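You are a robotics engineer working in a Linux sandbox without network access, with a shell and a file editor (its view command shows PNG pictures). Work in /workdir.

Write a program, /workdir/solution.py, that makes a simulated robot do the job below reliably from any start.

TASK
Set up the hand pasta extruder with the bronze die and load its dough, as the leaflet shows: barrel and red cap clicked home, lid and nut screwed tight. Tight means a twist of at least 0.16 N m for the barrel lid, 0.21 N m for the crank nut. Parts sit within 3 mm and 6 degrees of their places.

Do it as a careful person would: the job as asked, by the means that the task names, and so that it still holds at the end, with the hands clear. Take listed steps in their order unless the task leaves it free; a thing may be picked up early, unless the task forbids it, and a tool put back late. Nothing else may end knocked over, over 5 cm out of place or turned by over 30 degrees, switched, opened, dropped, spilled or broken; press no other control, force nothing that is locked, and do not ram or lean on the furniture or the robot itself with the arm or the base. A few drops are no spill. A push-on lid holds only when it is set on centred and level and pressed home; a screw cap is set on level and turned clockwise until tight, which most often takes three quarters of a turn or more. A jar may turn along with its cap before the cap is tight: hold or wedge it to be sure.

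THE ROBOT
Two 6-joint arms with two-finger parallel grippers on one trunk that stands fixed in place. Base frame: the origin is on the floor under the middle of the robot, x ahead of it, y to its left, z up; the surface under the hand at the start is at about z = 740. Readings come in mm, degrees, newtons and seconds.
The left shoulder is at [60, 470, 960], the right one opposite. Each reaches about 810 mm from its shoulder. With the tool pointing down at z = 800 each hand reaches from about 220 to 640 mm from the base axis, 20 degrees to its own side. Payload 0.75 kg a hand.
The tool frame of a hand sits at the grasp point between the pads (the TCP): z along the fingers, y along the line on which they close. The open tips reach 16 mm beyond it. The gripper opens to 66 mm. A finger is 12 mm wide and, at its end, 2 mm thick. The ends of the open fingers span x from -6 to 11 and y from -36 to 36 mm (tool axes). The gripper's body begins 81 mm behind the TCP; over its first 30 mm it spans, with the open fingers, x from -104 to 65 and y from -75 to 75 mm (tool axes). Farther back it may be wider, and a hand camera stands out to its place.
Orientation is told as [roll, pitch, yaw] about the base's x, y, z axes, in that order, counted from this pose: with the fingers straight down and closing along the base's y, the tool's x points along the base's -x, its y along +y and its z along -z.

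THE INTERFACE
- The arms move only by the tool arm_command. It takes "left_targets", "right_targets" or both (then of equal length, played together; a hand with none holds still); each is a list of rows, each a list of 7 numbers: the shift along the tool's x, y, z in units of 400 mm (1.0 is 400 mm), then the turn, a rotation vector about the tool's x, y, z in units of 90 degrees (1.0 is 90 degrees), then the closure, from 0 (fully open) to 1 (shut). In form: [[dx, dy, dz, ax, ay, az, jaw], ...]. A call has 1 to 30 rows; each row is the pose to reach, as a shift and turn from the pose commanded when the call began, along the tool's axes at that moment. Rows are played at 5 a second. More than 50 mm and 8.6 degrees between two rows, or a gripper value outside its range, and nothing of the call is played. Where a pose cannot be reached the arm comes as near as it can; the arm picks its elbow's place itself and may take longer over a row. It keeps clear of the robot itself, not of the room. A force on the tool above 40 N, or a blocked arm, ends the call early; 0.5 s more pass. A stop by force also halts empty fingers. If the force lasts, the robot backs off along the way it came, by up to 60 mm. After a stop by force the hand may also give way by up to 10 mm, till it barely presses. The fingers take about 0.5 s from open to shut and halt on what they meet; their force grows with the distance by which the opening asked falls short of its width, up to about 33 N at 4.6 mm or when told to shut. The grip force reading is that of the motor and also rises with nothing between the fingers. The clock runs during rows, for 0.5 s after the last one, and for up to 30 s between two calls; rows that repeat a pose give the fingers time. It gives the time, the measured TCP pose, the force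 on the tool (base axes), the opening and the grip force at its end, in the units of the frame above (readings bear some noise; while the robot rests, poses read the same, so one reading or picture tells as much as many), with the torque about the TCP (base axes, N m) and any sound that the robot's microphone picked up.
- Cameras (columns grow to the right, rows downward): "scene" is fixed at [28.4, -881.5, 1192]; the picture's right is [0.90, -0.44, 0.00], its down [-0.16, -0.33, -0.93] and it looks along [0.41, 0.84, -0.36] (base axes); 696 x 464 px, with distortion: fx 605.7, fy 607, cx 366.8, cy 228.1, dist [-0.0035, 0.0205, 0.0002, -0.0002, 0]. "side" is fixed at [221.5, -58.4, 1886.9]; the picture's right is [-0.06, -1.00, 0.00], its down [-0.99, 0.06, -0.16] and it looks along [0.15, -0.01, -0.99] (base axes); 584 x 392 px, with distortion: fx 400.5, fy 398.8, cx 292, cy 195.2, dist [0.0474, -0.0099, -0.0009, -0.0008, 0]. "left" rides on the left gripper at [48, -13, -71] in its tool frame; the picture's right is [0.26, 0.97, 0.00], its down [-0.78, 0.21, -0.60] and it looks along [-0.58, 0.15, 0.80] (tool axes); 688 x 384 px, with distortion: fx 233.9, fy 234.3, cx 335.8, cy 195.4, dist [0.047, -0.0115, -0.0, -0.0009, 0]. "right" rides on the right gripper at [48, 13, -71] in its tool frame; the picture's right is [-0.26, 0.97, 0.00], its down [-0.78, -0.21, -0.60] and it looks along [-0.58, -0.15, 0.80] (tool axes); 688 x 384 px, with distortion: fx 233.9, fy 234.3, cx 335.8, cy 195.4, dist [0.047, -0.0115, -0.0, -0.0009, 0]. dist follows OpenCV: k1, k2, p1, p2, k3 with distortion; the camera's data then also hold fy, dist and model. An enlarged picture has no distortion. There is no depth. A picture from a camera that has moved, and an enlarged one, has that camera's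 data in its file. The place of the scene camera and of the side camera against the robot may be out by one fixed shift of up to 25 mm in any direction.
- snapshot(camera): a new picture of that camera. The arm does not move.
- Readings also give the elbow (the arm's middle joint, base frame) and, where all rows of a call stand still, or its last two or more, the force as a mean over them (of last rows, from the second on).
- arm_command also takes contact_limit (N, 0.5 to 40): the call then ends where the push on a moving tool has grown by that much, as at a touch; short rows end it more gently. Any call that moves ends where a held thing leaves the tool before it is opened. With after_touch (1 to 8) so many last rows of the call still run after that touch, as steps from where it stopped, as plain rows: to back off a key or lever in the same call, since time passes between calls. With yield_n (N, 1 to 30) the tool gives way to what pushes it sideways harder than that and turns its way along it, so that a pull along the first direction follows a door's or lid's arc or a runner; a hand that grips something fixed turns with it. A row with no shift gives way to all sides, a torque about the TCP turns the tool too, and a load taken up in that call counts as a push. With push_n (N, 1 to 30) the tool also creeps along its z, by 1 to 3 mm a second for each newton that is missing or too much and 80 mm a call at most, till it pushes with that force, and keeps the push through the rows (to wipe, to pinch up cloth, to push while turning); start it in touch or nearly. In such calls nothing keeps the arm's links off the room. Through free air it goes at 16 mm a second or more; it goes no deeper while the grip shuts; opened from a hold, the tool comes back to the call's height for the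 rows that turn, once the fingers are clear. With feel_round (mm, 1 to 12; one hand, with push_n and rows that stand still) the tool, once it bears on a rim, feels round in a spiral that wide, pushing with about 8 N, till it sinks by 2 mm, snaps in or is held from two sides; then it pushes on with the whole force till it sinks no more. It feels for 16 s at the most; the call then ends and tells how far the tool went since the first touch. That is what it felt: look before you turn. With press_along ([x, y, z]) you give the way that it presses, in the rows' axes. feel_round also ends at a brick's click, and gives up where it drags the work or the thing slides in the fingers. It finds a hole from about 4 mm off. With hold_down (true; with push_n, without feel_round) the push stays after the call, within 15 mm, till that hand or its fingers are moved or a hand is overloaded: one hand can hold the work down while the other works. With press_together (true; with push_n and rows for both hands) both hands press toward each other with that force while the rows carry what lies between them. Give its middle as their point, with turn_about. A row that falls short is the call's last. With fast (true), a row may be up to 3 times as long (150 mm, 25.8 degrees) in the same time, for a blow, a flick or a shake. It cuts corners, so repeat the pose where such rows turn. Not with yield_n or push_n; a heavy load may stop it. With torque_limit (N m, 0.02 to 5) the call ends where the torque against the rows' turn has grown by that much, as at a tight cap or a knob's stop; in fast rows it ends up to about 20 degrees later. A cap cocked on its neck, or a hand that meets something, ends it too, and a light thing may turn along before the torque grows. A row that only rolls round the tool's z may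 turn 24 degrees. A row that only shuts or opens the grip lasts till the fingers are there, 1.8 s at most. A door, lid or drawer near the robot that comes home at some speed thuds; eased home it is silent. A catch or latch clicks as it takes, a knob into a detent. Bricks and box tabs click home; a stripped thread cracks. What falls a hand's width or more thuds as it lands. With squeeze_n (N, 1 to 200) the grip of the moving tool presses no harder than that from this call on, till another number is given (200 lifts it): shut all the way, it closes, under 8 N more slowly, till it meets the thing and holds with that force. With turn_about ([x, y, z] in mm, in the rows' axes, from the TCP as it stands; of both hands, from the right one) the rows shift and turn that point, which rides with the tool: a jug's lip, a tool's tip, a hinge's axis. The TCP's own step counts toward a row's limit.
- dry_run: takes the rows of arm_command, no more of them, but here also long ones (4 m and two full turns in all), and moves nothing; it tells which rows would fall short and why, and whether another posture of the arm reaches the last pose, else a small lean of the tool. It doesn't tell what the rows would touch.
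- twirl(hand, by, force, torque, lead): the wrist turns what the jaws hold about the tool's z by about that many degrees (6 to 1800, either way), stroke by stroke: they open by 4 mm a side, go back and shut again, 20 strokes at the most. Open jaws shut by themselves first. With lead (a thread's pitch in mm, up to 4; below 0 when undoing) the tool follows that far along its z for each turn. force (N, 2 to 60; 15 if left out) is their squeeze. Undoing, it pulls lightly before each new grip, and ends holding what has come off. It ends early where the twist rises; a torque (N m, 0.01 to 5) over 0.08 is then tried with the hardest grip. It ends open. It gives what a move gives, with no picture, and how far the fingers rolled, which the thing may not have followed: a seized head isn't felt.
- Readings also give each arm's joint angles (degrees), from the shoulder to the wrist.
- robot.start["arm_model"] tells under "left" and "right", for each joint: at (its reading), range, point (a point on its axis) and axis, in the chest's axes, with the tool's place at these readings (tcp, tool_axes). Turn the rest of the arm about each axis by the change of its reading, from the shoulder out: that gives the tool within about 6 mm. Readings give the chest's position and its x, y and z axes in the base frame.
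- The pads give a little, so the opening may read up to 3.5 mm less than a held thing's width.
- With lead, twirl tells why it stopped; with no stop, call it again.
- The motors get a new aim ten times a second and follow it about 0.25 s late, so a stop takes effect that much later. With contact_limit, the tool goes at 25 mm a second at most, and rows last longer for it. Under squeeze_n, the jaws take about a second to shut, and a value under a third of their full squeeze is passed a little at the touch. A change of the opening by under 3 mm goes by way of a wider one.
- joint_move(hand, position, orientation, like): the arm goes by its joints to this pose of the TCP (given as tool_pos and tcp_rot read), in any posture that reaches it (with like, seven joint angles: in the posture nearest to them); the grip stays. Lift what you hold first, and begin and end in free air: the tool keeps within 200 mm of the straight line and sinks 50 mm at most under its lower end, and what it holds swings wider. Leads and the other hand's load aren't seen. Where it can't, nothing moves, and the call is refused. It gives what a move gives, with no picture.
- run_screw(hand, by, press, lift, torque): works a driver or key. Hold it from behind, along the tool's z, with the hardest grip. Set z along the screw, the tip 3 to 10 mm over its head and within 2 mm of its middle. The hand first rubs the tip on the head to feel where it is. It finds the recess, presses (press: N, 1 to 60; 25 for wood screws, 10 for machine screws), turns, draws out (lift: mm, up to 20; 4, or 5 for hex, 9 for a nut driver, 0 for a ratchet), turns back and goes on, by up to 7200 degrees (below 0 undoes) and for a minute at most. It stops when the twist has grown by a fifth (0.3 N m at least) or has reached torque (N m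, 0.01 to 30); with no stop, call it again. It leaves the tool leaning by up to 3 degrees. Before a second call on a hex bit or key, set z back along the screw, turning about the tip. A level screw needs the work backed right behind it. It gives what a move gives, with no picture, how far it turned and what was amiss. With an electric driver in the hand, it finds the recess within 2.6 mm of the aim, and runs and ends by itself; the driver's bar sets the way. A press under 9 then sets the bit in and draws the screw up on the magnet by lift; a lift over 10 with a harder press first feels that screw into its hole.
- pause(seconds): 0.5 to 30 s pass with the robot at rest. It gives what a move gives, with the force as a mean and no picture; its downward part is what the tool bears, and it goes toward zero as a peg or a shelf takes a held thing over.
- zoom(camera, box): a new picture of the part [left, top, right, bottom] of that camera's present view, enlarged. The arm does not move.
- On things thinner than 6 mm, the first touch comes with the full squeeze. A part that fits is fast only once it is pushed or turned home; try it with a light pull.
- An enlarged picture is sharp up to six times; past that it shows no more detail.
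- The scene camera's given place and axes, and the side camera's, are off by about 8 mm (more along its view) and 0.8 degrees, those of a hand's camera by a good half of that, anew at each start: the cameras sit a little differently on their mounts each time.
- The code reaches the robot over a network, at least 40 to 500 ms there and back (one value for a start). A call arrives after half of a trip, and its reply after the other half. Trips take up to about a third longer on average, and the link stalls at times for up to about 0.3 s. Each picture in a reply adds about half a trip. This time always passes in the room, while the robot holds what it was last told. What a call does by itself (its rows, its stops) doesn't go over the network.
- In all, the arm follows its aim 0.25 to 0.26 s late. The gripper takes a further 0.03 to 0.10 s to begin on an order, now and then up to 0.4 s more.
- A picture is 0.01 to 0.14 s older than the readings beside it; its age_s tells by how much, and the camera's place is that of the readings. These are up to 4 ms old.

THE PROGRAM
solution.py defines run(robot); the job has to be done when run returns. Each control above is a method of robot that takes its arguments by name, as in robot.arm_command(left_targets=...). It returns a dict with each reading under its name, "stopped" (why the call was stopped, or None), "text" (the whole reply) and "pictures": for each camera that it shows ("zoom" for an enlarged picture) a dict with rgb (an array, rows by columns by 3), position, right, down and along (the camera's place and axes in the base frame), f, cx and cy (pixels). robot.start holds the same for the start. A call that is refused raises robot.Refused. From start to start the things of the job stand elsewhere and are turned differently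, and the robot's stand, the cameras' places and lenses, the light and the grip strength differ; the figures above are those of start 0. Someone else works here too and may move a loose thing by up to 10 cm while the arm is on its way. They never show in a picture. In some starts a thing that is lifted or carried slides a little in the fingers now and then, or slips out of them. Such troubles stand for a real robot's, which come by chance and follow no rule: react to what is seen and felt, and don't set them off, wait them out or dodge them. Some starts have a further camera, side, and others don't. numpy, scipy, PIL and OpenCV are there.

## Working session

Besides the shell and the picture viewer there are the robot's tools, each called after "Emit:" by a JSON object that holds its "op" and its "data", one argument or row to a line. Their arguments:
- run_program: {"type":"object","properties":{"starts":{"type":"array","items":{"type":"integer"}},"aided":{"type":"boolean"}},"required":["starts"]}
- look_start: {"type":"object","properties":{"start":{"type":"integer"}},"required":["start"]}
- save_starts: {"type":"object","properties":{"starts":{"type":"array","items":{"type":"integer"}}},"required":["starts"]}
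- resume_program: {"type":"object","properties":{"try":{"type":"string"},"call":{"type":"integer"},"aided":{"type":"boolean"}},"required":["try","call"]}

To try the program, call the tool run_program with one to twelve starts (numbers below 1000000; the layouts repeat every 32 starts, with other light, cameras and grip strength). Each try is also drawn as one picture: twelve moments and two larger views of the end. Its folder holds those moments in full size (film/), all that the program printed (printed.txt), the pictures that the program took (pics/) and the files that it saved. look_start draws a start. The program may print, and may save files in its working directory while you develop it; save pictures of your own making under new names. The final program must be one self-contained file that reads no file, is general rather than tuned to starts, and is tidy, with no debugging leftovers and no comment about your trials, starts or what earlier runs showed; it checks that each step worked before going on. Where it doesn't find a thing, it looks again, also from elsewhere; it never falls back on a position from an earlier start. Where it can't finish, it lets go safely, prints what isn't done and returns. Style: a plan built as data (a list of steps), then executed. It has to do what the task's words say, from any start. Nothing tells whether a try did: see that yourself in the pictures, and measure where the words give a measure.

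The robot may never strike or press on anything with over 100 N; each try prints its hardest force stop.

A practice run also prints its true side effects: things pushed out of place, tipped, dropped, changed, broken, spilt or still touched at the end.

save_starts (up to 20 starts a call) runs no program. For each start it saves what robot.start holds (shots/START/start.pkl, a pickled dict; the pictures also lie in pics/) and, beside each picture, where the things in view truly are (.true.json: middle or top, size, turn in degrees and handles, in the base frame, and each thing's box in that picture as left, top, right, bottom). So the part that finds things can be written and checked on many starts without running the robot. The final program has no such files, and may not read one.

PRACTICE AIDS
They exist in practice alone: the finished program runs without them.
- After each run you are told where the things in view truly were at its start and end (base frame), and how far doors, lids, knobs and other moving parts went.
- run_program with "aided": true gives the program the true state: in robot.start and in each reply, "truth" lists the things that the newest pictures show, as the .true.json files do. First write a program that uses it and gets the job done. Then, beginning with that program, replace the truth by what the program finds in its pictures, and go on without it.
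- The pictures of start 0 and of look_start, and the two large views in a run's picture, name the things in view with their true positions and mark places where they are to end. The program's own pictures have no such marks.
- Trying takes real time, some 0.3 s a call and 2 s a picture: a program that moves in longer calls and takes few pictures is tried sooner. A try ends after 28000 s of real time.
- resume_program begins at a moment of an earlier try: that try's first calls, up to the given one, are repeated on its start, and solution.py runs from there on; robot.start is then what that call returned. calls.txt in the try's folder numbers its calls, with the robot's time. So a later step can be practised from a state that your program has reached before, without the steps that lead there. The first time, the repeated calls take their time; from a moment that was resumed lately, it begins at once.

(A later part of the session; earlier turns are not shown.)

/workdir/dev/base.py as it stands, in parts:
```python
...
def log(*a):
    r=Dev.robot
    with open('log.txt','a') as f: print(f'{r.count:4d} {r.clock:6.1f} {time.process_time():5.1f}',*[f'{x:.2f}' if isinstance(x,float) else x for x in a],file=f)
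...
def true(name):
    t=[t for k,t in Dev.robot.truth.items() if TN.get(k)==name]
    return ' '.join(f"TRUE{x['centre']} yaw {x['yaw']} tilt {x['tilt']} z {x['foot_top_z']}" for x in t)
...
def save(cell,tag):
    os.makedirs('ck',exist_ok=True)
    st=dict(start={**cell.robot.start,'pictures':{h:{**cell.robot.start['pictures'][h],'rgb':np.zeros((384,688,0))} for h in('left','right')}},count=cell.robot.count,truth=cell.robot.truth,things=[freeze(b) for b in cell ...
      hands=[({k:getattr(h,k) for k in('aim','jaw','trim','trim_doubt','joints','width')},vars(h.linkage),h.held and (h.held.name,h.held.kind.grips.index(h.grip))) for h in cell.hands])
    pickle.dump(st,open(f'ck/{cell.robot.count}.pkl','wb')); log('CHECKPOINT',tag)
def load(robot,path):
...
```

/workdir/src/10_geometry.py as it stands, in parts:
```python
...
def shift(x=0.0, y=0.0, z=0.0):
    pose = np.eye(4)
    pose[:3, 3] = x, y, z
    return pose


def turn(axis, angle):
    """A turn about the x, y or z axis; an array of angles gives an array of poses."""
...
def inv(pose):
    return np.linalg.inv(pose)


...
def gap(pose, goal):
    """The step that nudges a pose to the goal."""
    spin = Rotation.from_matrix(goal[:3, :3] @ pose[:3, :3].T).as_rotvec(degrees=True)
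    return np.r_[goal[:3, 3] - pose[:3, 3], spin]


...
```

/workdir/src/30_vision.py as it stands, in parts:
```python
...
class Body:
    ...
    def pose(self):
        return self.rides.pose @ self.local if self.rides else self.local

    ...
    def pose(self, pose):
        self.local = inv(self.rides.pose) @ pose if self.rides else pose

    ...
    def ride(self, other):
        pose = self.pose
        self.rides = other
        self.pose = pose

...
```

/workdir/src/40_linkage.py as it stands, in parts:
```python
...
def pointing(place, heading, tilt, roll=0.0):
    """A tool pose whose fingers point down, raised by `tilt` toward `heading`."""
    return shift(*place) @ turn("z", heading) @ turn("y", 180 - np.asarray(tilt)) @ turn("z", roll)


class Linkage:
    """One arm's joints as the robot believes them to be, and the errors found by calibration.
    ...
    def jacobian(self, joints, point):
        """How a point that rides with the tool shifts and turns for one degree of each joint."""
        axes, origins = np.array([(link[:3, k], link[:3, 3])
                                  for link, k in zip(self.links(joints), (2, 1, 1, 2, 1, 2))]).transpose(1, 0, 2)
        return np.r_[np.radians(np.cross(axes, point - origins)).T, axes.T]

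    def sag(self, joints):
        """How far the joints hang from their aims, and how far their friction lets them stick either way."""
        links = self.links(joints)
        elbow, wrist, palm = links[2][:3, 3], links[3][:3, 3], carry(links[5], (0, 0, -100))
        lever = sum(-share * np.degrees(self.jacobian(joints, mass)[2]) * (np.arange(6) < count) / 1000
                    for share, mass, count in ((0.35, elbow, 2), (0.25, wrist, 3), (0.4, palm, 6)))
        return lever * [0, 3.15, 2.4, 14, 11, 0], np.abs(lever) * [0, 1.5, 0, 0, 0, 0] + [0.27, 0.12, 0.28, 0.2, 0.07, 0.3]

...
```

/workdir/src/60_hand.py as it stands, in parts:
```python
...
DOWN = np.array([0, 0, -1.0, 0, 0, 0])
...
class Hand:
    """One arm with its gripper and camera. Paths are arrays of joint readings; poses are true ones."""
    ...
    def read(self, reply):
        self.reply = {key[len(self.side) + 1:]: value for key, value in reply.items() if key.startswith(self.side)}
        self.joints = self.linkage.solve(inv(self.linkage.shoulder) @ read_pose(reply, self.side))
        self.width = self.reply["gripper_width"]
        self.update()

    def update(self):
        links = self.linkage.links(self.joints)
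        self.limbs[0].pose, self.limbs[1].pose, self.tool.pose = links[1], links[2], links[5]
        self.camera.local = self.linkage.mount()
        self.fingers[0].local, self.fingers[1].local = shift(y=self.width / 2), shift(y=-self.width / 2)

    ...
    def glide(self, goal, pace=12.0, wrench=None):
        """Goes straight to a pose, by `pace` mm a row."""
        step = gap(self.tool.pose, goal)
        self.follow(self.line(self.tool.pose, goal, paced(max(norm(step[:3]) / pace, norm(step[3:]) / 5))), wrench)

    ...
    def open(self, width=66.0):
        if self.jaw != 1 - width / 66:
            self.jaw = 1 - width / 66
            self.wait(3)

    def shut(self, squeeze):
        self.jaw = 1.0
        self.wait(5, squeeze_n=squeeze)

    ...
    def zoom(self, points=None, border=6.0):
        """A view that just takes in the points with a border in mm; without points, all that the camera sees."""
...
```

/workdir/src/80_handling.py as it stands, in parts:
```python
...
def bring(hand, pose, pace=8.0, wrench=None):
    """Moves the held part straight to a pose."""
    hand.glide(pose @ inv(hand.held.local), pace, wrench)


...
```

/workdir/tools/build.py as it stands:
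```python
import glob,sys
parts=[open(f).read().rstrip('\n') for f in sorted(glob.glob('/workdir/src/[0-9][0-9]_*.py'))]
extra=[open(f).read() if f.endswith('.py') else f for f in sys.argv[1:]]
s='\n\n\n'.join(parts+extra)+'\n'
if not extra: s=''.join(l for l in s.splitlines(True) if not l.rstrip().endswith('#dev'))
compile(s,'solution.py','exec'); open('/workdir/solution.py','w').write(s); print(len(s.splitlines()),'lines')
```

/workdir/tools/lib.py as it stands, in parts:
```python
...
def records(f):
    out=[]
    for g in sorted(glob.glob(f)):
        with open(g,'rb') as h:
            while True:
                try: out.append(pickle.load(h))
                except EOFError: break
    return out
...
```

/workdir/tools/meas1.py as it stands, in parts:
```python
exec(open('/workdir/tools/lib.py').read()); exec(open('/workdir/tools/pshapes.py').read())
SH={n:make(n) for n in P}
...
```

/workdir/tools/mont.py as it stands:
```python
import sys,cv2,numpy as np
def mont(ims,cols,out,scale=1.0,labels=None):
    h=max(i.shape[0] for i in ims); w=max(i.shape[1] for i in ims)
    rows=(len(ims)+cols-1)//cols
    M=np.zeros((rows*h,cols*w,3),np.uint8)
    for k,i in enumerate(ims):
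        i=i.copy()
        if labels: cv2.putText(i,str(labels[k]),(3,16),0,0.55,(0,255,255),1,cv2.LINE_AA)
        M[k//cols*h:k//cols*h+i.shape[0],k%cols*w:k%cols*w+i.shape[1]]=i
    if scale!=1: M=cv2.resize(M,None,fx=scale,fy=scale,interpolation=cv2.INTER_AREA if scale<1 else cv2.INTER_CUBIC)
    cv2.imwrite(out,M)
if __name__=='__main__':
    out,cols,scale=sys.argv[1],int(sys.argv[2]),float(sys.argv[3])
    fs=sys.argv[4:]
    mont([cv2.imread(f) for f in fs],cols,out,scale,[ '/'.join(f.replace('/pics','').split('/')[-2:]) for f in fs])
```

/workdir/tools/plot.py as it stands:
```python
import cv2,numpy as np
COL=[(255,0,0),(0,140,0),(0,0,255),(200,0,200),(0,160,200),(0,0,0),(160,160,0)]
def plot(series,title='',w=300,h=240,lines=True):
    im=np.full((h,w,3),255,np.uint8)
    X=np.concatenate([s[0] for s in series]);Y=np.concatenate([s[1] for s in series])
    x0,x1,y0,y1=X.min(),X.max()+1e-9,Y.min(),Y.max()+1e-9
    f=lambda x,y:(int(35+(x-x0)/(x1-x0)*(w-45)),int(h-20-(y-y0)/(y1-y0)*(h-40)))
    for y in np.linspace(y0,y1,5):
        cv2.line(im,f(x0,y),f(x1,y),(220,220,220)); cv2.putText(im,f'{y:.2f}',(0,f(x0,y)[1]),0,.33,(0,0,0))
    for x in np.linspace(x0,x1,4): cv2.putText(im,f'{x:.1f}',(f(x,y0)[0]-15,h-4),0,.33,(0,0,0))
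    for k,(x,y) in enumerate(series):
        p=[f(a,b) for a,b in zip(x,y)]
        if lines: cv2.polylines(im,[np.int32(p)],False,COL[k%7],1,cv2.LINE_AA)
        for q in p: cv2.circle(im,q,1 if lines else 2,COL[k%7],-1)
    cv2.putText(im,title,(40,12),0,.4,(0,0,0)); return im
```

View /workdir/view/a.png

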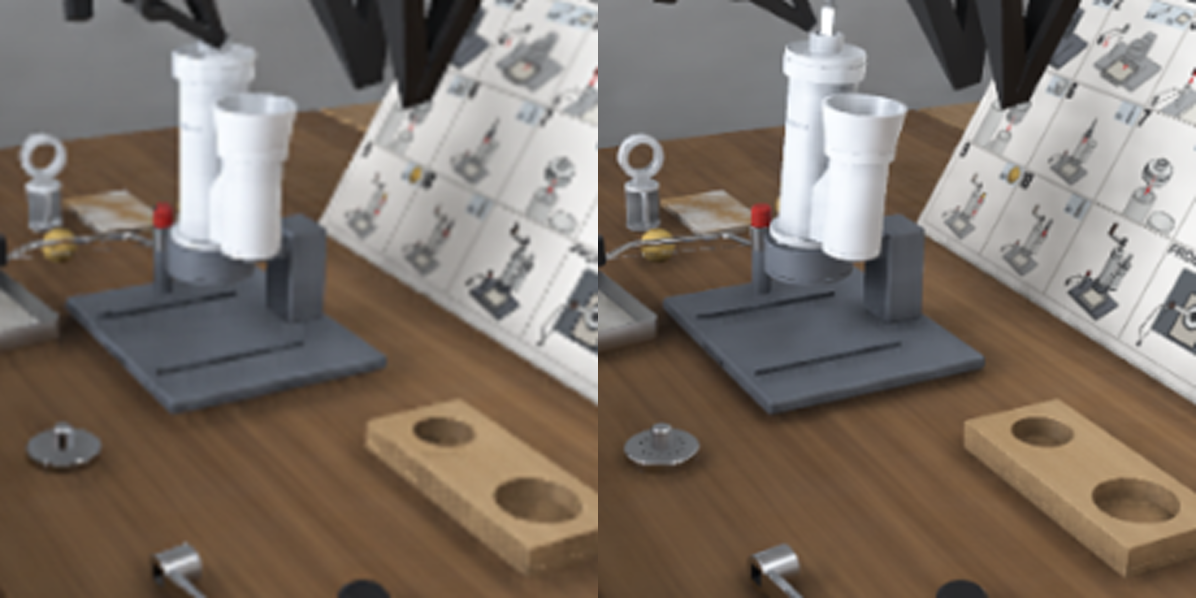

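```bash
cd /workdir && cat > dev/e5.py <<'E'
def state(hand,tag,goal):
    p=hand.held
    log(tag,gap(goal,p.pose) if p else '', 'dq',np.round(hand.joints-hand.aim-hand.linkage.sag(hand.joints)[0],2).tolist(),'T',hand.reply['torque'],'F',hand.reply['contact_force'],'w',hand.width)
def tr(hand):
    v=hand.zoom(); log('     ',true('lid'),true('barrel'),true('stand'))
def experiment(robot):
    cell=load(robot,'/workdir/runs/017_start0/ck/228.pkl'); hand=cell.hands[0]; goal,joint=cell.goal; part=hand.held; hand.aim=None; robot.count=335
    part.ride(None); hand.held=None; goal=cell['stand'].pose@shift(z=77+138); part.pose=goal
    hand.open(); tr(hand)
    tool=pointing((0,0,9),-48,45)@shift(-2,0,8-16)
    hand.glide(shift(z=25)@goal@tool); tr(hand); hand.glide(shift(7,-5)@goal@tool,4); hand.shut(200); tr(hand); part.pose=shift(7,-5)@goal; hand.held=part; part.ride(hand.tool)
    bring(hand,goal,2); tr(hand)
    for F in (5,10,15,20): bring(hand,goal,2,F*DOWN); state(hand,f'press {F}',goal); tr(hand)
    hand.open(); hand.glide(goal@tool,4); hand.shut(200); part.pose=goal; save(cell,'rim')
    for a in range(-1,-16,-1):
        bring(hand,goal@turn('z',a),2); state(hand,f'turn {a}',goal@turn('z',a)); tr(hand)
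E
python3 tools/build.py dev/base.py dev/e5.py
```

```text
1539 lines
```

Emit:
{"op": "resume_program", "data": {
  "try": "018_start0",
  "call": 335,
  "aided": true
}}

```text
start 0: the program ran to its end; ended at 843 s after 51 calls; force stops 0; side effects: hp lid is still touched; picture: runs/019_start0/film.png
truly, at the start (base frame, mm): small floured pan middle [315.0, 118.0, 750.0], turned -175.0 degrees; swing wire arm middle [401.0, 437.0, 751.0], turned 90.0 degrees; bronze rigatoni die middle [390.0, -184.0, 751.0], turned -165.0 degrees; hopper funnel middle [523.0, 204.0, 758.0], turned -82.0 degrees; feed auger middle [610.0, -134.0, 834.0], turned 101.0 degrees; extruder crank middle [293.0, -325.0, 751.0], turned -83.0 degrees; firm dough ball middle [590.0, 276.0, 754.0], turned -146.0 degrees; firm dough ball middle [431.0, 226.0, 754.0], turned -3.0 degrees; loop pusher middle [449.0, 318.0, 786.0], turned 86.0 degrees; post cap middle [273.0, -41.0, 748.0], turned -165.0 degrees; extruder barrel middle [562.0, -469.0, 815.0], turned 85.0 degrees; barrel lid middle [629.0, 41.0, 755.0], turned 176.0 degrees; crank nut middle [389.0, -353.0, 749.0], turned -50.0 degrees; steel spaghetti die middle [306.0, -115.0, 751.0], turned -90.0 degrees; extruder stand middle [481.0, 6.0, 785.0], turned -90.0 degrees; dough board middle [521.0, 315.0, 744.0], turned -90.0 degrees
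truly, at the end (base frame, mm): small floured pan middle [315.0, 118.0, 750.0], turned -175.0 degrees; swing wire arm middle [410.0, 118.0, 801.0], turned 165.0 degrees; hopper funnel middle [470.0, -63.0, 933.0], turned -168.0 degrees; feed auger middle [472.0, 0.0, 925.0], turned 134.0 degrees; extruder crank middle [293.0, -325.0, 751.0], turned -83.0 degrees; firm dough ball middle [590.0, 276.0, 754.0], turned -146.0 degrees; firm dough ball middle [431.0, 226.0, 754.0], turned -3.0 degrees; loop pusher middle [449.0, 318.0, 786.0], turned 86.0 degrees; post cap middle [471.0, 88.0, 821.0], turned -142.0 degrees; extruder barrel middle [471.0, -26.0, 893.0], turned -92.0 degrees; barrel lid middle [472.0, 1.0, 970.0], turned 177.0 degrees; crank nut middle [389.0, -353.0, 749.0], turned -50.0 degrees; extruder stand middle [481.0, 6.0, 785.0], turned -90.0 degrees; steel spaghetti die middle [306.0, -115.0, 751.0], turned -90.0 degrees; leaflet middle [776.0, -16.0, 873.0], turned -91.0 degrees; drying block middle [531.0, -275.0, 750.0], turned -90.0 degrees
```

```bash
cd /workdir && cat runs/019_start0/log.txt | sed 's/TRUE//g' | cut -c1-200 | tail -52
```

```text
 336  782.3   1.3 TEXT joint_move 
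 337  783.9   1.3 TEXT arm_command left joints allow a turn about the tool's z of: [230.0, -120.0]
 338  783.9   1.3       [480.0, -7.0, 972.0] yaw 179.0 tilt 4 z [954.0, 990.0] [475.0, -30.0, 893.0] yaw -91.0 tilt 4 z [814.0, 972.0] [481.0, 6.0, 785.0] yaw -90.0 tilt 0 z [740.0, 831.0]
 340  787.1   1.3       [480.0, -7.0, 972.0] yaw 179.0 tilt 4 z [954.0, 990.0] [475.0, -30.0, 893.0] yaw -91.0 tilt 4 z [814.0, 972.0] [481.0, 6.0, 785.0] yaw -90.0 tilt 0 z [740.0, 831.0]
 343  792.0   1.4       [480.0, -7.0, 972.0] yaw 179.0 tilt 4 z [954.0, 990.0] [475.0, -30.0, 893.0] yaw -91.0 tilt 4 z [814.0, 972.0] [481.0, 6.0, 785.0] yaw -90.0 tilt 0 z [740.0, 831.0]
 345  794.7   1.4       [474.0, -2.0, 971.0] yaw 179.0 tilt 1 z [955.0, 987.0] [472.0, -28.0, 892.0] yaw -90.0 tilt 1 z [816.0, 969.0] [481.0, 6.0, 785.0] yaw -90.0 tilt 0 z [740.0, 831.0]
 346  797.3   1.4 press 5 [-2.   1.  -1.7  0.5  0.1 -0.3] dq [-0.1, -0.2, 0.47, 0.16, 0.26, 0.14] T [0.0, 0.24, -0.28] F [0.5, 0.2, 0.1] w 57.10
 347  797.3   1.4       [470.0, 0.0, 970.0] yaw 179.0 tilt 0 z [955.0, 986.0] [471.0, -27.0, 892.0] yaw -90.0 tilt 0 z [817.0, 967.0] [481.0, 6.0, 785.0] yaw -90.0 tilt 0 z [740.0, 831.0]
 348  800.0   1.4 press 10 [-1.5  0.7 -1.8  0.7  0.3 -0.3] dq [-0.06, 0.01, -0.03, 0.03, 0.85, 0.21] T [0.02, 0.2, -0.22] F [1.6, -0.4, 0.0] w 57.10
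 349  800.0   1.5       [471.0, 0.0, 970.0] yaw 179.0 tilt 0 z [955.0, 985.0] [471.0, -27.0, 892.0] yaw -90.0 tilt 0 z [817.0, 967.0] [481.0, 6.0, 785.0] yaw -90.0 tilt 0 z [740.0, 831.0]
 350  803.3   1.5 press 15 [-2.9  2.3 -1.2  0.8  0.6 -0.1] dq [-0.04, -0.32, 0.27, -0.06, 1.17, 0.12] T [0.08, 0.33, -0.24] F [-2.7, 3.2, 0.0] w 56.90
 351  803.3   1.5       [469.0, 1.0, 971.0] yaw 180.0 tilt 1 z [955.0, 987.0] [470.0, -26.0, 893.0] yaw -90.0 tilt 1 z [817.0, 969.0] [481.0, 6.0, 785.0] yaw -90.0 tilt 0 z [740.0, 831.0]
 352  807.2   1.5 press 20 [-0.4 -0.1 -1.5  0.5  0.2  0. ] dq [-0.11, 0.15, -0.19, 0.52, 0.62, -0.43] T [0.23, 0.16, -0.06] F [0.3, 1.2, -0.4] w 56.90
 353  807.2   1.5       [472.0, -1.0, 971.0] yaw 180.0 tilt 1 z [955.0, 986.0] [472.0, -28.0, 892.0] yaw -90.0 tilt 1 z [817.0, 968.0] [481.0, 6.0, 785.0] yaw -90.0 tilt 0 z [740.0, 831.0]
 356  812.3   1.5 CHECKPOINT rim
 357  814.1   1.5 turn -1 [ 0.   0.2 -0.1 -0.   0.1  0.3] dq [-0.06, -0.07, 0.1, 0.53, 0.12, -0.83] T [0.09, 0.23, 0.23] F [0.0, 0.4, 0.4] w 56.90
 358  814.1   1.6       [472.0, -1.0, 970.0] yaw 179.0 tilt 1 z [955.0, 986.0] [472.0, -27.0, 892.0] yaw -90.0 tilt 1 z [817.0, 968.0] [481.0, 6.0, 785.0] yaw -90.0 tilt 0 z [740.0, 831.0]
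 359  816.0   1.6 turn -2 [ 1.1  0.7 -0.3 -0.2  0.3  0.5] dq [0.15, 0.02, 0.01, -0.07, 0.14, -0.5] T [0.25, 0.05, 0.48] F [1.0, -1.1, -0.2] w 56.90
 360  816.0   1.6       [473.0, -1.0, 970.0] yaw 178.0 tilt 1 z [955.0, 986.0] [472.0, -27.0, 892.0] yaw -91.0 tilt 1 z [817.0, 968.0] [481.0, 6.0, 785.0] yaw -90.0 tilt 0 z [740.0, 831.0]
 361  818.0   1.6 turn -3 [ 1.6  1.1 -0.1 -0.4  0.4  0.6] dq [0.22, -0.04, 0.12, -0.22, -0.02, -0.49] T [-0.01, 0.24, 0.34] F [1.8, -1.5, -1.4] w 56.90
 362  818.0   1.6       [474.0, 0.0, 970.0] yaw 178.0 tilt 1 z [955.0, 986.0] [472.0, -27.0, 892.0] yaw -91.0 tilt 1 z [817.0, 968.0] [481.0, 6.0, 785.0] yaw -90.0 tilt 0 z [740.0, 831.0]
 363  819.9   1.6 turn -4 [ 1.5  1.4 -0.1 -0.5  0.6  0.8] dq [0.24, -0.06, 0.12, -0.23, 0.07, -0.78] T [0.11, 0.1, 0.51] F [-0.1, -0.8, -0.5] w 56.70
 364  819.9   1.6       [473.0, 0.0, 970.0] yaw 178.0 tilt 1 z [955.0, 986.0] [472.0, -27.0, 892.0] yaw -91.0 tilt 1 z [817.0, 968.0] [481.0, 6.0, 785.0] yaw -90.0 tilt 0 z [740.0, 831.0]
 365  822.0   1.6 turn -5 [ 1.5  1.3  0.1 -0.5  0.8  0.8] dq [0.28, -0.01, -0.05, -0.4, 0.33, -0.71] T [0.17, 0.09, 0.74] F [1.5, -2.7, -0.1] w 56.70
 366  822.0   1.7       [474.0, 0.0, 970.0] yaw 178.0 tilt 1 z [955.0, 986.0] [472.0, -27.0, 892.0] yaw -91.0 tilt 1 z [817.0, 968.0] [481.0, 6.0, 785.0] yaw -90.0 tilt 0 z [740.0, 831.0]
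 367  824.1   1.7 turn -6 [ 1.7  1.2  0.1 -0.7  0.6  1.3] dq [0.18, -0.1, 0.25, 0.09, -0.24, -1.55] T [-0.2, 0.08, 0.79] F [-1.0, 1.4, 0.2] w 56.70
 368  824.1   1.7       [474.0, 0.0, 970.0] yaw 178.0 tilt 1 z [955.0, 986.0] [472.0, -27.0, 892.0] yaw -91.0 tilt 1 z [817.0, 968.0] [481.0, 6.0, 785.0] yaw -90.0 tilt 0 z [740.0, 831.0]
 369  826.2   1.7 turn -7 [ 2.   0.9  0.1 -0.9  0.8  1.2] dq [0.29, -0.02, 0.16, -0.61, -0.21, -0.92] T [-0.1, 0.05, 0.8] F [-1.5, -0.8, -1.6] w 56.50
 370  826.2   1.7       [474.0, 0.0, 971.0] yaw 178.0 tilt 1 z [955.0, 986.0] [472.0, -27.0, 892.0] yaw -92.0 tilt 1 z [817.0, 968.0] [481.0, 6.0, 785.0] yaw -90.0 tilt 0 z [740.0, 831.0]
 371  828.4   1.7 turn -8 [ 2.1  1.1 -0.  -1.   1.   1.3] dq [0.35, -0.0, 0.15, -0.9, -0.16, -0.84] T [0.01, -0.04, 1.18] F [-1.6, -0.6, -1.4] w 56.70
 372  828.4   1.7       [474.0, 0.0, 971.0] yaw 177.0 tilt 1 z [955.0, 986.0] [472.0, -27.0, 892.0] yaw -92.0 tilt 1 z [817.0, 968.0] [481.0, 6.0, 785.0] yaw -90.0 tilt 0 z [740.0, 831.0]
 373  830.5   1.7 turn -9 [ 2.1  1.2  0.  -0.9  1.   1.6] dq [0.27, -0.04, 0.17, -0.34, -0.21, -1.62] T [-0.23, 0.16, 1.02] F [0.0, -1.2, -1.7] w 56.70
 374  830.5   1.8       [474.0, 0.0, 971.0] yaw 177.0 tilt 1 z [955.0, 986.0] [472.0, -27.0, 892.0] yaw -92.0 tilt 1 z [817.0, 968.0] [481.0, 6.0, 785.0] yaw -90.0 tilt 0 z [740.0, 831.0]
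 375  832.6   1.8 turn -10 [ 1.9  1.2  0.2 -0.9  1.   1.6] dq [0.26, -0.07, 0.21, -0.35, -0.19, -1.63] T [-0.21, 0.09, 1.0] F [-0.9, -1.1, -0.3] w 56.70
 376  832.6   1.8       [473.0, 1.0, 970.0] yaw 177.0 tilt 1 z [955.0, 986.0] [472.0, -27.0, 892.0] yaw -92.0 tilt 1 z [817.0, 968.0] [481.0, 6.0, 785.0] yaw -90.0 tilt 0 z [740.0, 831.0]
 377  834.8   1.8 turn -11 [ 2.1  1.   0.1 -1.1  1.2  1.8] dq [0.28, -0.02, 0.17, -0.47, -0.22, -1.81] T [0.03, 0.26, 1.17] F [0.5, -2.7, 0.6] w 56.90
 378  834.8   1.8       [473.0, 1.0, 970.0] yaw 177.0 tilt 1 z [955.0, 986.0] [472.0, -27.0, 892.0] yaw -92.0 tilt 1 z [817.0, 968.0] [481.0, 6.0, 785.0] yaw -90.0 tilt 0 z [740.0, 831.0]
 379  836.9   1.8 turn -12 [ 2.   1.   0.3 -1.   1.2  1.7] dq [0.29, -0.02, 0.09, -0.5, -0.08, -1.69] T [-0.05, 0.28, 1.04] F [-0.8, -1.4, -1.1] w 57.10
 380  836.9   1.8       [473.0, 1.0, 971.0] yaw 177.0 tilt 1 z [955.0, 986.0] [471.0, -27.0, 892.0] yaw -92.0 tilt 1 z [817.0, 968.0] [481.0, 6.0, 785.0] yaw -90.0 tilt 0 z [740.0, 831.0]
 381  839.0   1.8 turn -13 [ 2.   0.6  0.2 -0.7  1.1  1.2] dq [0.3, 0.11, -0.17, -0.55, 0.24, -1.11] T [0.01, 0.2, 0.94] F [0.3, -2.5, -2.3] w 57.30
 382  839.0   1.9       [473.0, 1.0, 971.0] yaw 177.0 tilt 1 z [955.0, 986.0] [471.0, -27.0, 892.0] yaw -92.0 tilt 1 z [817.0, 968.0] [481.0, 6.0, 785.0] yaw -90.0 tilt 0 z [740.0, 831.0]
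 383  841.2   1.9 turn -14 [ 1.7  0.6  0.3 -0.9  0.8  1.1] dq [0.27, -0.05, 0.22, -0.85, -0.25, -0.66] T [-0.15, 0.11, 0.85] F [-0.6, -0.3, -1.1] w 57.50
 384  841.2   1.9       [473.0, 1.0, 971.0] yaw 177.0 tilt 1 z [955.0, 986.0] [471.0, -27.0, 893.0] yaw -92.0 tilt 1 z [817.0, 968.0] [481.0, 6.0, 785.0] yaw -90.0 tilt 0 z [740.0, 831.0]
 385  843.1   1.9 turn -15 [ 2.   0.5  0.3 -0.8  0.8  1.1] dq [0.27, 0.01, 0.11, -0.8, -0.19, -0.7] T [-0.24, 0.17, 0.5] F [-0.2, 1.2, 0.6] w 57.50
 386  843.1   1.9       [472.0, 1.0, 970.0] yaw 177.0 tilt 1 z [955.0, 986.0] [471.0, -26.0, 893.0] yaw -92.0 tilt 1 z [817.0, 968.0] [481.0, 6.0, 785.0] yaw -90.0 tilt 0 z [740.0, 831.0]
 386  843.1   1.9 END
```

```bash
cd /workdir && cat > dev/e5.py <<'E'
def state(hand,tag,goal):
    p=hand.held
    log(tag,gap(goal,p.pose) if p else '', 'dq',np.round(hand.joints-hand.aim-hand.linkage.sag(hand.joints)[0],2).tolist(),'F',hand.reply['contact_force'],'w',hand.width,end(hand))
def end(hand):
    v=hand.zoom(); return true('lid')
def experiment(robot):
    cell=load(robot,'/workdir/runs/019_start0/ck/356.pkl'); hand=cell.hands[0]; part=hand.held; goal=part.pose
    for z in (3,6,9,12,15,18,21,25,30,35,40,50):
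        bring(hand,shift(z=z)@goal,2); state(hand,f'up {z}',goal)
        if gap(goal,part.pose)[2]>5: break
    bring(hand,goal,2); state(hand,'down',goal)
    for F in (4,8,12,16,20): bring(hand,goal,2,F*DOWN); state(hand,f'press {F}',goal)
    pivot=cell['stand'].pose@shift(z=88)
    for a in (2,3,4,5,6,3,0): bring(hand,pivot@turn('z',45)@turn('y',a)@turn('z',-45)@inv(pivot)@goal,2); state(hand,f'tip {a}',goal)
    for F in (8,16): bring(hand,goal,2,F*DOWN); state(hand,f'press {F}',goal)
E
python3 tools/build.py dev/base.py dev/e5.py
```

```text
1538 lines
```

Emit:
{"op": "resume_program", "data": {
  "try": "019_start0",
  "call": 356,
  "aided": true
}}

```text
start 0: the program ran to its end; ended at 883 s after 48 calls; force stops 0; side effects: hp lid is still touched; picture: runs/020_start0/film.png
truly, at the start (base frame, mm): small floured pan middle [315.0, 118.0, 750.0], turned -175.0 degrees; swing wire arm middle [401.0, 437.0, 751.0], turned 90.0 degrees; bronze rigatoni die middle [390.0, -184.0, 751.0], turned -165.0 degrees; hopper funnel middle [523.0, 204.0, 758.0], turned -82.0 degrees; feed auger middle [610.0, -134.0, 834.0], turned 101.0 degrees; extruder crank middle [293.0, -325.0, 751.0], turned -83.0 degrees; firm dough ball middle [590.0, 276.0, 754.0], turned -146.0 degrees; firm dough ball middle [431.0, 226.0, 754.0], turned -3.0 degrees; loop pusher middle [449.0, 318.0, 786.0], turned 86.0 degrees; post cap middle [273.0, -41.0, 748.0], turned -165.0 degrees; extruder barrel middle [562.0, -469.0, 815.0], turned 85.0 degrees; barrel lid middle [629.0, 41.0, 755.0], turned 176.0 degrees; crank nut middle [389.0, -353.0, 749.0], turned -50.0 degrees; steel spaghetti die middle [306.0, -115.0, 751.0], turned -90.0 degrees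; extruder stand middle [481.0, 6.0, 785.0], turned -90.0 degrees; dough board middle [521.0, 315.0, 744.0], turned -90.0 degrees
truly, at the end (base frame, mm): small floured pan middle [315.0, 118.0, 750.0], turned -175.0 degrees; swing wire arm middle [410.0, 118.0, 801.0], turned 165.0 degrees; hopper funnel middle [472.0, -64.0, 932.0], turned -165.0 degrees; feed auger middle [472.0, 0.0, 925.0], turned 134.0 degrees; extruder crank middle [293.0, -325.0, 751.0], turned -83.0 degrees; firm dough ball middle [590.0, 276.0, 754.0], turned -146.0 degrees; firm dough ball middle [431.0, 226.0, 754.0], turned -3.0 degrees; loop pusher middle [449.0, 318.0, 786.0], turned 86.0 degrees; post cap middle [471.0, 88.0, 821.0], turned -142.0 degrees; extruder barrel middle [471.0, -27.0, 892.0], turned -89.0 degrees; barrel lid middle [471.0, -1.0, 970.0], turned -178.0 degrees; crank nut middle [389.0, -353.0, 749.0], turned -50.0 degrees; extruder stand middle [481.0, 6.0, 785.0], turned -90.0 degrees; steel spaghetti die middle [306.0, -115.0, 751.0], turned -90.0 degrees; leaflet middle [776.0, -16.0, 873.0], turned -91.0 degrees; drying block middle [531.0, -275.0, 750.0], turned -90.0 degrees
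```

```bash
cd /workdir && cat runs/020_start0/log.txt | sed 's/TRUE//g' | cut -c1-220 | tail -52
```

```text
 357  814.3   1.0 TEXT arm_command left joints allow a turn about the tool's z of: [170.0, -180.0]
 358  814.3   1.0 up 3 [-0.5  0.1 -0.   0.1  0.  -0.1] dq [-0.02, 0.09, 0.39, -0.03, -0.24, 0.1] F [1.8, -2.7, 0.1] w 56.90 [471.0, -1.0, 971.0] yaw 180.0 tilt 0 z [955.0, 986.0]
 360  816.8   1.0 up 6 [-1.1  0.3  0.2  0.4  0.3 -0.1] dq [-0.06, 0.29, 0.4, 0.02, -0.05, 0.02] F [-2.0, -0.3, -3.3] w 56.90 [471.0, -1.0, 971.0] yaw 180.0 tilt 0 z [956.0, 986.0]
 362  819.6   1.1 up 9 [-2.   0.9  0.5  0.8  0.7 -0.2] dq [-0.03, 0.45, 0.43, -0.35, 0.31, 0.41] F [0.9, -1.1, -4.1] w 56.90 [470.0, 0.0, 971.0] yaw 180.0 tilt 0 z [956.0, 986.0]
 364  822.5   1.1 up 12 [-2.6  1.4  0.6  1.1  0.8 -0.1] dq [-0.12, 0.56, 0.66, 0.14, 0.24, -0.05] F [1.0, 0.4, -3.6] w 56.90 [469.0, 0.0, 971.0] yaw -180.0 tilt 1 z [955.0, 986.0]
 366  825.9   1.1 up 15 [-3.   2.1  0.6  1.2  1.2 -0.3] dq [0.0, 0.72, 0.84, -0.56, 0.25, 0.59] F [-1.5, 0.0, -4.8] w 56.90 [469.0, 1.0, 971.0] yaw 180.0 tilt 1 z [955.0, 987.0]
 368  829.4   1.2 up 18 [-4.1  2.2  0.9  1.6  1.3 -0.2] dq [-0.19, 0.86, 0.96, 0.15, 0.37, -0.09] F [-1.3, 1.3, -5.4] w 56.90 [468.0, 1.0, 971.0] yaw -180.0 tilt 1 z [955.0, 987.0]
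 370  833.3   1.2 up 21 [-4.6  2.8  1.1  1.7  1.6 -0.3] dq [-0.09, 0.98, 1.17, -0.41, 0.38, 0.48] F [2.0, -2.3, -6.9] w 56.90 [467.0, 2.0, 971.0] yaw -180.0 tilt 2 z [955.0, 987.0]
 372  837.7   1.2 up 25 [-6.3  3.2  2.   2.4  1.9 -0.2] dq [-0.34, 1.12, 1.22, 0.44, 0.84, -0.41] F [-0.9, 1.9, -7.0] w 56.90 [465.0, 2.0, 972.0] yaw -180.0 tilt 2 z [956.0, 989.0]
 374  842.5   1.3 up 30 [-3.6  1.4  8.6  1.8  1.6 -0.3] dq [-0.14, 1.34, 0.84, -0.24, 0.35, 0.32] F [3.3, -4.3, -4.0] w 56.90 [468.0, 0.0, 979.0] yaw -180.0 tilt 1 z [963.0, 994.0]
 376  845.2   1.3 down [ 2.2 -1.2  5.1 -0.6 -0.5  0. ] dq [0.13, -0.21, -0.27, -0.3, -0.19, 0.25] F [2.0, -2.1, 2.1] w 56.70 [474.0, -2.0, 976.0] yaw -179.0 tilt 2 z [959.0, 992.0]
 378  848.0   1.3 press 4 [ 1.7 -0.7  4.5 -0.5 -0.5 -0. ] dq [0.11, -0.27, -0.12, -0.22, -0.19, 0.23] F [1.1, -1.6, 1.8] w 56.70 [473.0, -2.0, 975.0] yaw -179.0 tilt 1 z [959.0, 991.0]
 380  850.9   1.4 press 8 [-0.5  0.3  3.3  0.1 -0.   0.1] dq [-0.06, -0.34, -0.16, 0.36, 0.71, -0.38] F [-5.8, 6.2, -0.2] w 56.70 [471.0, -1.0, 974.0] yaw -179.0 tilt 0 z [959.0, 989.0]
 382  854.0   1.4 press 12 [-0.9  0.5 -0.1  0.3 -0.   0. ] dq [-0.11, -0.17, 0.2, 0.55, 0.28, -0.49] F [1.5, 1.1, 0.5] w 56.70 [471.0, 0.0, 970.0] yaw -179.0 tilt 0 z [955.0, 985.0]
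 384  857.2   1.4 press 16 [-0.4  0.5 -0.3  0.3  0.1 -0.2] dq [0.02, -0.03, -0.07, -0.1, 0.57, 0.29] F [-2.3, 2.9, -0.2] w 56.70 [471.0, -1.0, 970.0] yaw -179.0 tilt 0 z [955.0, 986.0]
 386  860.7   1.5 press 20 [-3.4  2.1  0.2  0.5  0.  -0.2] dq [-0.17, -0.64, 0.81, 0.47, 0.39, -0.2] F [-3.6, 3.7, -1.1] w 56.70 [468.0, 1.0, 971.0] yaw -179.0 tilt 1 z [955.0, 987.0]
 388  863.2   1.5 tip 2 [ 2.3  2.2  0.  -1.   1.1 -0.6] dq [-0.14, -0.01, -0.05, 0.21, 0.26, 0.47] F [1.1, -0.1, 2.1] w 56.70 [474.0, 2.0, 971.0] yaw -179.0 tilt 2 z [955.0, 987.0]
 390  865.4   1.5 tip 3 [ 3.1  2.8  0.2 -1.6  1.2 -1.1] dq [-0.28, -0.11, 0.21, 0.15, -0.22, 1.17] F [0.0, -0.7, -0.3] w 56.70 [475.0, 2.0, 971.0] yaw -179.0 tilt 2 z [955.0, 988.0]
 392  867.7   1.6 tip 4 [ 4.3  3.7  0.4 -2.   1.6 -1.5] dq [-0.4, -0.07, 0.03, 0.54, -0.05, 1.31] F [0.1, -0.9, -0.6] w 56.70 [477.0, 3.0, 971.0] yaw -180.0 tilt 3 z [954.0, 988.0]
 394  870.2   1.6 tip 5 [ 6.   4.4  1.1 -2.8  2.  -1.4] dq [-0.53, -0.11, 0.05, 0.98, -0.38, 0.84] F [2.2, -3.3, 0.0] w 56.70 [478.0, 4.0, 972.0] yaw -180.0 tilt 3 z [954.0, 989.0]
 396  872.8   1.6 tip 6 [ 7.2  5.7  1.1 -3.6  2.8 -1.5] dq [-0.51, -0.14, 0.06, 0.5, -0.36, 1.33] F [1.0, -2.3, 0.7] w 56.70 [480.0, 5.0, 972.0] yaw -180.0 tilt 4 z [954.0, 990.0]
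 398  874.9   1.7 tip 3 [ 4.9  3.6  1.4 -2.5  2.1 -0.2] dq [0.07, -0.08, -0.04, -0.77, 0.01, 0.65] F [1.3, -1.1, -0.1] w 56.70 [477.0, 3.0, 972.0] yaw -178.0 tilt 3 z [955.0, 989.0]
 400  877.5   1.7 tip 0 [ 0.2 -1.2  1.5 -0.4 -0.   0.1] dq [-0.01, -0.08, 0.0, -0.25, -0.13, -0.07] F [0.9, -0.9, -0.1] w 56.70 [472.0, -2.0, 972.0] yaw -178.0 tilt 1 z [957.0, 988.0]
 402  880.0   1.7 press 8 [-2.8  1.2  0.   0.3  0.5 -0.2] dq [-0.05, -0.39, 0.38, -0.39, 0.66, 0.26] F [-3.2, 2.8, -1.5] w 56.70 [469.0, 0.0, 971.0] yaw -178.0 tilt 1 z [956.0, 986.0]
 404  883.3   1.8 press 16 [-1.2  0.4 -0.9  0.1  0.3 -0.1] dq [0.01, -0.1, 0.19, -0.4, 0.35, 0.29] F [-0.2, -0.1, 1.5] w 56.70 [471.0, -1.0, 970.0] yaw -178.0 tilt 0 z [955.0, 985.0]
 404  883.3   1.8 END
```

```bash
cd /workdir
cat > /tmp/w.py <<'E'
exec(open('/workdir/tools/lib.py').read())
st=pickle.load(open('/workdir/runs/016_start0/ck/218.pkl','rb'))
L={}
for s,h in zip(('left','right'),st['hands']):
    l=Linkage(st['start'],s); vars(l).update(h[1]); L[s]=l
for side,q0,path,n,ways,aim,rest,q,held,wr,trim,f1,f2 in records('/workdir/runs/016_start0/moves.pkl')[34:]:
    if wr is not None: continue
    l=L[side]; T=l.tool(q); J=l.jacobian(q,T[:3,3]); lev=(DOWN*np.repeat([np.degrees(0.001),1],3))@J*Hand.GIVE
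    m=q-path[-1]; w=(m@lev)/(lev@lev)
    print(side[0],f'{str(held):9s}',f1[:5],f2[:5],m,ways.astype(int),'w %.1f'%w,gap(l.tool(path[-1]),T)[:3].round(1))
E
python3 /tmp/w.py | cut -c1-130 | grep -v "None *\(offer\|relea\|park\)"
```

```text
r None      calib get_b [ 0.05  0.11 -0.23 -0.14  0.2   0.02] [ 1  1 -1 -1  1 -1] w -0.5 [-0.2  0.   0.4]
r None      calib get_b [ 0.05  0.23 -0.14 -0.23 -0.26  0.19] [-1 -1  1  1 -1 -1] w -0.7 [ 1.1  1.1 -0.5]
l None      go take [-0.15 -0.42  0.31  0.1   0.13 -0.2 ] [-1  1  1  1 -1  1] w -1.6 [-1.8 -0.2  1.3]
l None      take offer [-0.14 -0.17  0.25 -0.14  0.02 -0.12] [ 0  1  1 -1 -1 -1] w -0.2 [-1.7 -0.7  0.3]
l wire arm  bring offer [ 0.03 -0.11 -0.23  0.17  0.09 -0.33] [ 1 -1 -1  1  1 -1] w -2.5 [1.8 0.1 1.5]
l wire arm  go offer [-0.09 -0.28  0.83 -0.19 -0.47  0.28] [-1  1 -1 -1  1 -1] w 1.4 [-2.1 -0.1 -1.5]
l wire arm  bring offer [-0.05 -0.15  0.8   0.15 -0.25  0.1 ] [ 1  1  1  1 -1 -1] w 2.2 [-1.9  1.7 -2.7]
l wire arm  bring peck [ 0.   -0.14  0.4  -0.12 -0.32  0.13] [ 1 -1  1 -1 -1  1] w 0.5 [-0.6  0.1 -0.6]
l wire arm  bring peck [-0.03 -0.1   0.24  0.15 -0.26 -0.21] [ 0  1  1  1 -1 -1] w 0.2 [ 0.1  0.2 -0.3]
l wire arm  bring exper [ 0.01  0.12 -0.28 -0.04  0.24  0.03] [ 0  1  1 -1 -1  1] w -0.2 [ 0.2 -0.2  0.2]
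r None      go take [-0.03  0.04  0.04  0.09 -0.05 -0.15] [-1 -1  1 -1 -1  1] w 0.1 [-0.1 -0.2 -0.4]
r None      take offer [-0.05 -0.01 -0.05  0.64  0.26 -0.73] [ 0  1 -1  1 -1 -1] w 0.8 [-0.7  0.2  0.1]
r die       bring offer [ 0.05  0.15  0.12 -0.35  0.    0.37] [ 1 -1 -1 -1  1  1] w 1.2 [-0.8 -1.  -1.7]
r die       go offer [ 0.07  0.13 -0.76 -0.1   0.83 -0.05] [ 1  1 -1 -1  1  1] w 0.5 [-0.4  0.2  2.5]
r die       bring offer [-0.05  0.13 -0.27 -0.07  0.65 -0.2 ] [-1  1  1  1 -1 -1] w 1.4 [-0.3 -1.5 -0.3]
r die       bring peck [-0.06  0.42  0.36 -0.1  -0.31 -0.27] [ 1  1  1  0 -1  1] w 2.0 [-0.  -1.4 -6.4]
r die       bring peck [ 0.02  0.18 -0.18 -0.17  0.16  0.02] [ 1  1  1  1 -1  1] w 0.7 [ 0.1 -0.3 -1. ]
r die       bring exper [ 0.01 -0.01 -0.    0.04 -0.02  0.01] [-1  1  1  1 -1 -1] w -0.1 [-0.1  0.2  0.2]
l None      go take [-0.02  0.18 -0.38  0.06  0.36 -0.01] [-1  1 -1 -1  1  1] w 0.1 [ 0.1 -0.4  0.2]
l None      take offer [-0.07 -0.28  0.31  0.15  0.11  0.09] [-1  1 -1  1 -1 -1] w -0.4 [-0.7  1.1  1.2]
l cap       bring offer [-0.01  0.06  0.17 -0.1  -0.44 -0.07] [ 1 -1 -1 -1  1  1] w 0.3 [-0.2 -0.6 -1.3]
l cap       go offer [-0.01  0.1  -0.24 -0.11  0.02  0.26] [ 1 -1 -1 -1  1  1] w -0.3 [ 0.4 -0.9  0.3]
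l cap       bring offer [-0.02  0.03  0.16  0.    0.05  0.04] [ 0  1  1  1 -1 -1] w 0.8 [-0.9  0.6 -1.2]
l cap       bring peck [ 0.02  0.01  0.24 -0.2  -0.19  0.01] [ 1 -1  1 -1 -1  1] w 0.7 [-0.7  0.1 -1.3]
l cap       bring peck [-0.   -0.2   0.17  0.06 -0.01 -0.08] [-1  1  1  1 -1  0] w -0.5 [-0.2  0.4  1. ]
l cap       bring exper [-0.01 -0.26  0.21  0.06 -0.1  -0.13] [ 0  1 -1 -1 -1  1] w -0.8 [-0.1  0.2  1.4]
r None      go take [-0.    0.03 -0.26 -0.11  0.5  -0.23] [-1  1 -1 -1  1  1] w -2.3 [-0.9 -0.3  1.4]
r None      take offer [-0.03 -0.15  0.13 -0.01 -0.07 -0.19] [-1  1  1  1 -1  1] w -0.2 [-0.1 -0.3  0.8]
r barrel    bring offer [ 0.02  0.29  0.2  -0.09 -0.08  0.01] [ 0 -1 -1 -1  1 -1] w 2.1 [-0.6 -0.2 -3.4]
r barrel    go offer [ 0.16  0.32 -0.14  0.09  0.28  0.05] [ 1  1 -1 -1 -1 -1] w 1.5 [-1.9  1.  -2.9]
r barrel    bring offer [-0.06  0.43  0.34  0.05  0.1  -0.13] [-1 -1  1 -1 -1 -1] w 2.7 [-0.4 -1.1 -6.9]
r barrel    bring peck [ 0.06  0.33 -0.22 -0.2   0.43  0.06] [ 1 -1  1  1 -1 -1] w 1.9 [-0.5 -0.6 -2.8]
r barrel    bring peck [-0.12 -0.41  0.38  0.17 -0.78  0.07] [-1 -1  1  1 -1 -1] w -2.7 [1.6 0.5 3. ]
r barrel    bring peck [-0.01  0.25  0.28 -0.05  0.25  0.03] [ 1  1 -1 -1  1  1] w 2.3 [-0.9 -1.3 -4.8]
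r barrel    bring peck [-0.09 -0.63  0.22  0.04 -0.22 -0.22] [ 0 -1  1  1 -1 -1] w -2.3 [ 0.7 -0.5  5.7]
r barrel    bring peck [ 0.03  0.29  0.38 -0.23 -0.23 -0.1 ] [ 1  1 -1 -1  1  1] w 1.4 [ 0.2 -0.4 -5.3]
r barrel    bring peck [-0.04 -0.43 -0.33 -0.05  0.11  0.07] [-1 -1  1  1 -1 -1] w -2.0 [ 0.9 -0.   6.6]
r barrel    bring peck [ 0.01 -0.13  0.59  0.07 -0.27  0.03] [ 1  1 -1  0  1  1] w 0.2 [-0.8 -0.3 -2. ]
r barrel    bring peck [-0.05  0.14  0.66 -0.16 -0.34 -0.03] [-1 -1  1  0 -1 -1] w 1.3 [ 0.3 -1.3 -5.3]
r barrel    bring exper [ 0.01  0.06 -0.38 -0.08  0.81 -0.56] [-1  1 -1  1 -1 -1] w 1.5 [-1.  -1.2  0.9]
l None      go take [ 0.   -0.11  0.37 -0.3   0.15  0.34] [-1  1  1  1  1 -1] w 1.6 [-2.1  1.8 -1.3]
l None      take offer [-0.08 -0.03 -0.05  0.09 -0.13  0.03] [ 1  1 -1  1 -1 -1] w -0.5 [ 0.1 -1.3  0.6]
l funnel    bring offer [ 0.05  0.21 -0.13  0.05 -0.23  0.01] [ 1 -1 -1 -1  1  1] w 0.2 [ 0.8 -0.5 -1.1]
l funnel    go offer [-0.08 -0.61  1.4   0.   -0.45  0.36] [ 1  1 -1  1  1 -1] w -0.2 [-1.8  0.8 -1.8]
l funnel    bring offer [ 0.03 -0.05  0.42 -0.03 -0.14 -0.01] [ 1  1  1 -1 -1  1] w 0.3 [-0.1  0.6 -2.1]
l funnel    bring peck [-0.09 -0.15  1.49  0.08 -1.14  0.34] [-1 -1  1  1 -1 -1] w -0.5 [-0.3  0.2 -6.9]
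l funnel    bring peck [ 0.06 -0.55  0.54  0.02 -0.14  0.26] [ 1 -1  1 -1 -1  1] w -0.9 [-0.   1.2  2.8]
l funnel    bring exper [-0.01  0.03  0.07 -0.11 -0.34  0.02] [-1  1 -1  0  1 -1] w -0.8 [ 0.4 -0.7 -0.1]
r None      go take [ 0.02  0.01  0.21 -0.3  -0.03  0.37] [-1  1 -1  1 -1 -1] w 0.2 [-0.6 -0.7 -1.5]
r None      take offer [ 0.01 -0.16  0.14 -0.07  0.14 -0.02] [-1  1 -1  1 -1 -1] w 0.3 [-0.7 -0.5  0.5]
r auger     bring offer [ 0.02 -0.06  0.55 -0.45 -0.16  0.2 ] [ 1 -1 -1  1  1 -1] w 0.2 [-1.1 -1.5 -3. ]
r auger     go offer [ 0.06 -0.09 -0.24 -0.15  0.52  0.04] [ 1  1 -1  1  1 -1] w 1.0 [-1.3 -1.   1.5]
r auger     bring offer [ 0.05 -0.23  0.88 -0.13 -0.56  0.15] [-1 -1  1  1 -1 -1] w -0.7 [-0.   0.1 -2.6]
r auger     bring peck [-0.04  0.32 -0.74 -0.07  0.36 -0.01] [ 1 -1  1  1 -1 -1] w 0.6 [0.9 0.1 1.1]
r auger     bring peck [-0.    0.2   0.4  -0.29 -0.19  0.08] [ 1 -1  1  1 -1 -1] w 0.5 [ 1.1 -0.2 -4.7]
r auger     bring exper [-0.12  0.15 -0.47  0.11  0.44 -0.16] [-1  1  1  1 -1 -1] w 0.8 [ 1.1 -0.1  0.9]
l None      go take [ 0.18 -0.09  0.17  0.27 -0.11 -0.2 ] [ 1  1 -1 -1 -1  1] w -0.1 [ 1.   2.4 -0.1]
l None      take offer [-0.03 -0.4   0.55  0.56 -0.22 -0.38] [-1  1 -1  1  1 -1] w -0.4 [-0.4  1.1  1.1]
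l lid       bring offer [ 0.04 -0.12  0.3   0.1  -0.05 -0.16] [ 1 -1 -1  1  1 -1] w 0.1 [-0.4  1.1 -0.7]
l lid       go offer [-0.13 -0.08  0.47  0.02 -0.39  0.14] [-1 -1  1  1 -1 -1] w -0.5 [-1.2 -0.6 -1.8]
l lid       bring offer [ 0.05  0.14 -0.11 -0.09 -0.27  0.03] [ 1  1  1  1 -1 -1] w -0.7 [ 1.  -0.7  0.1]
```

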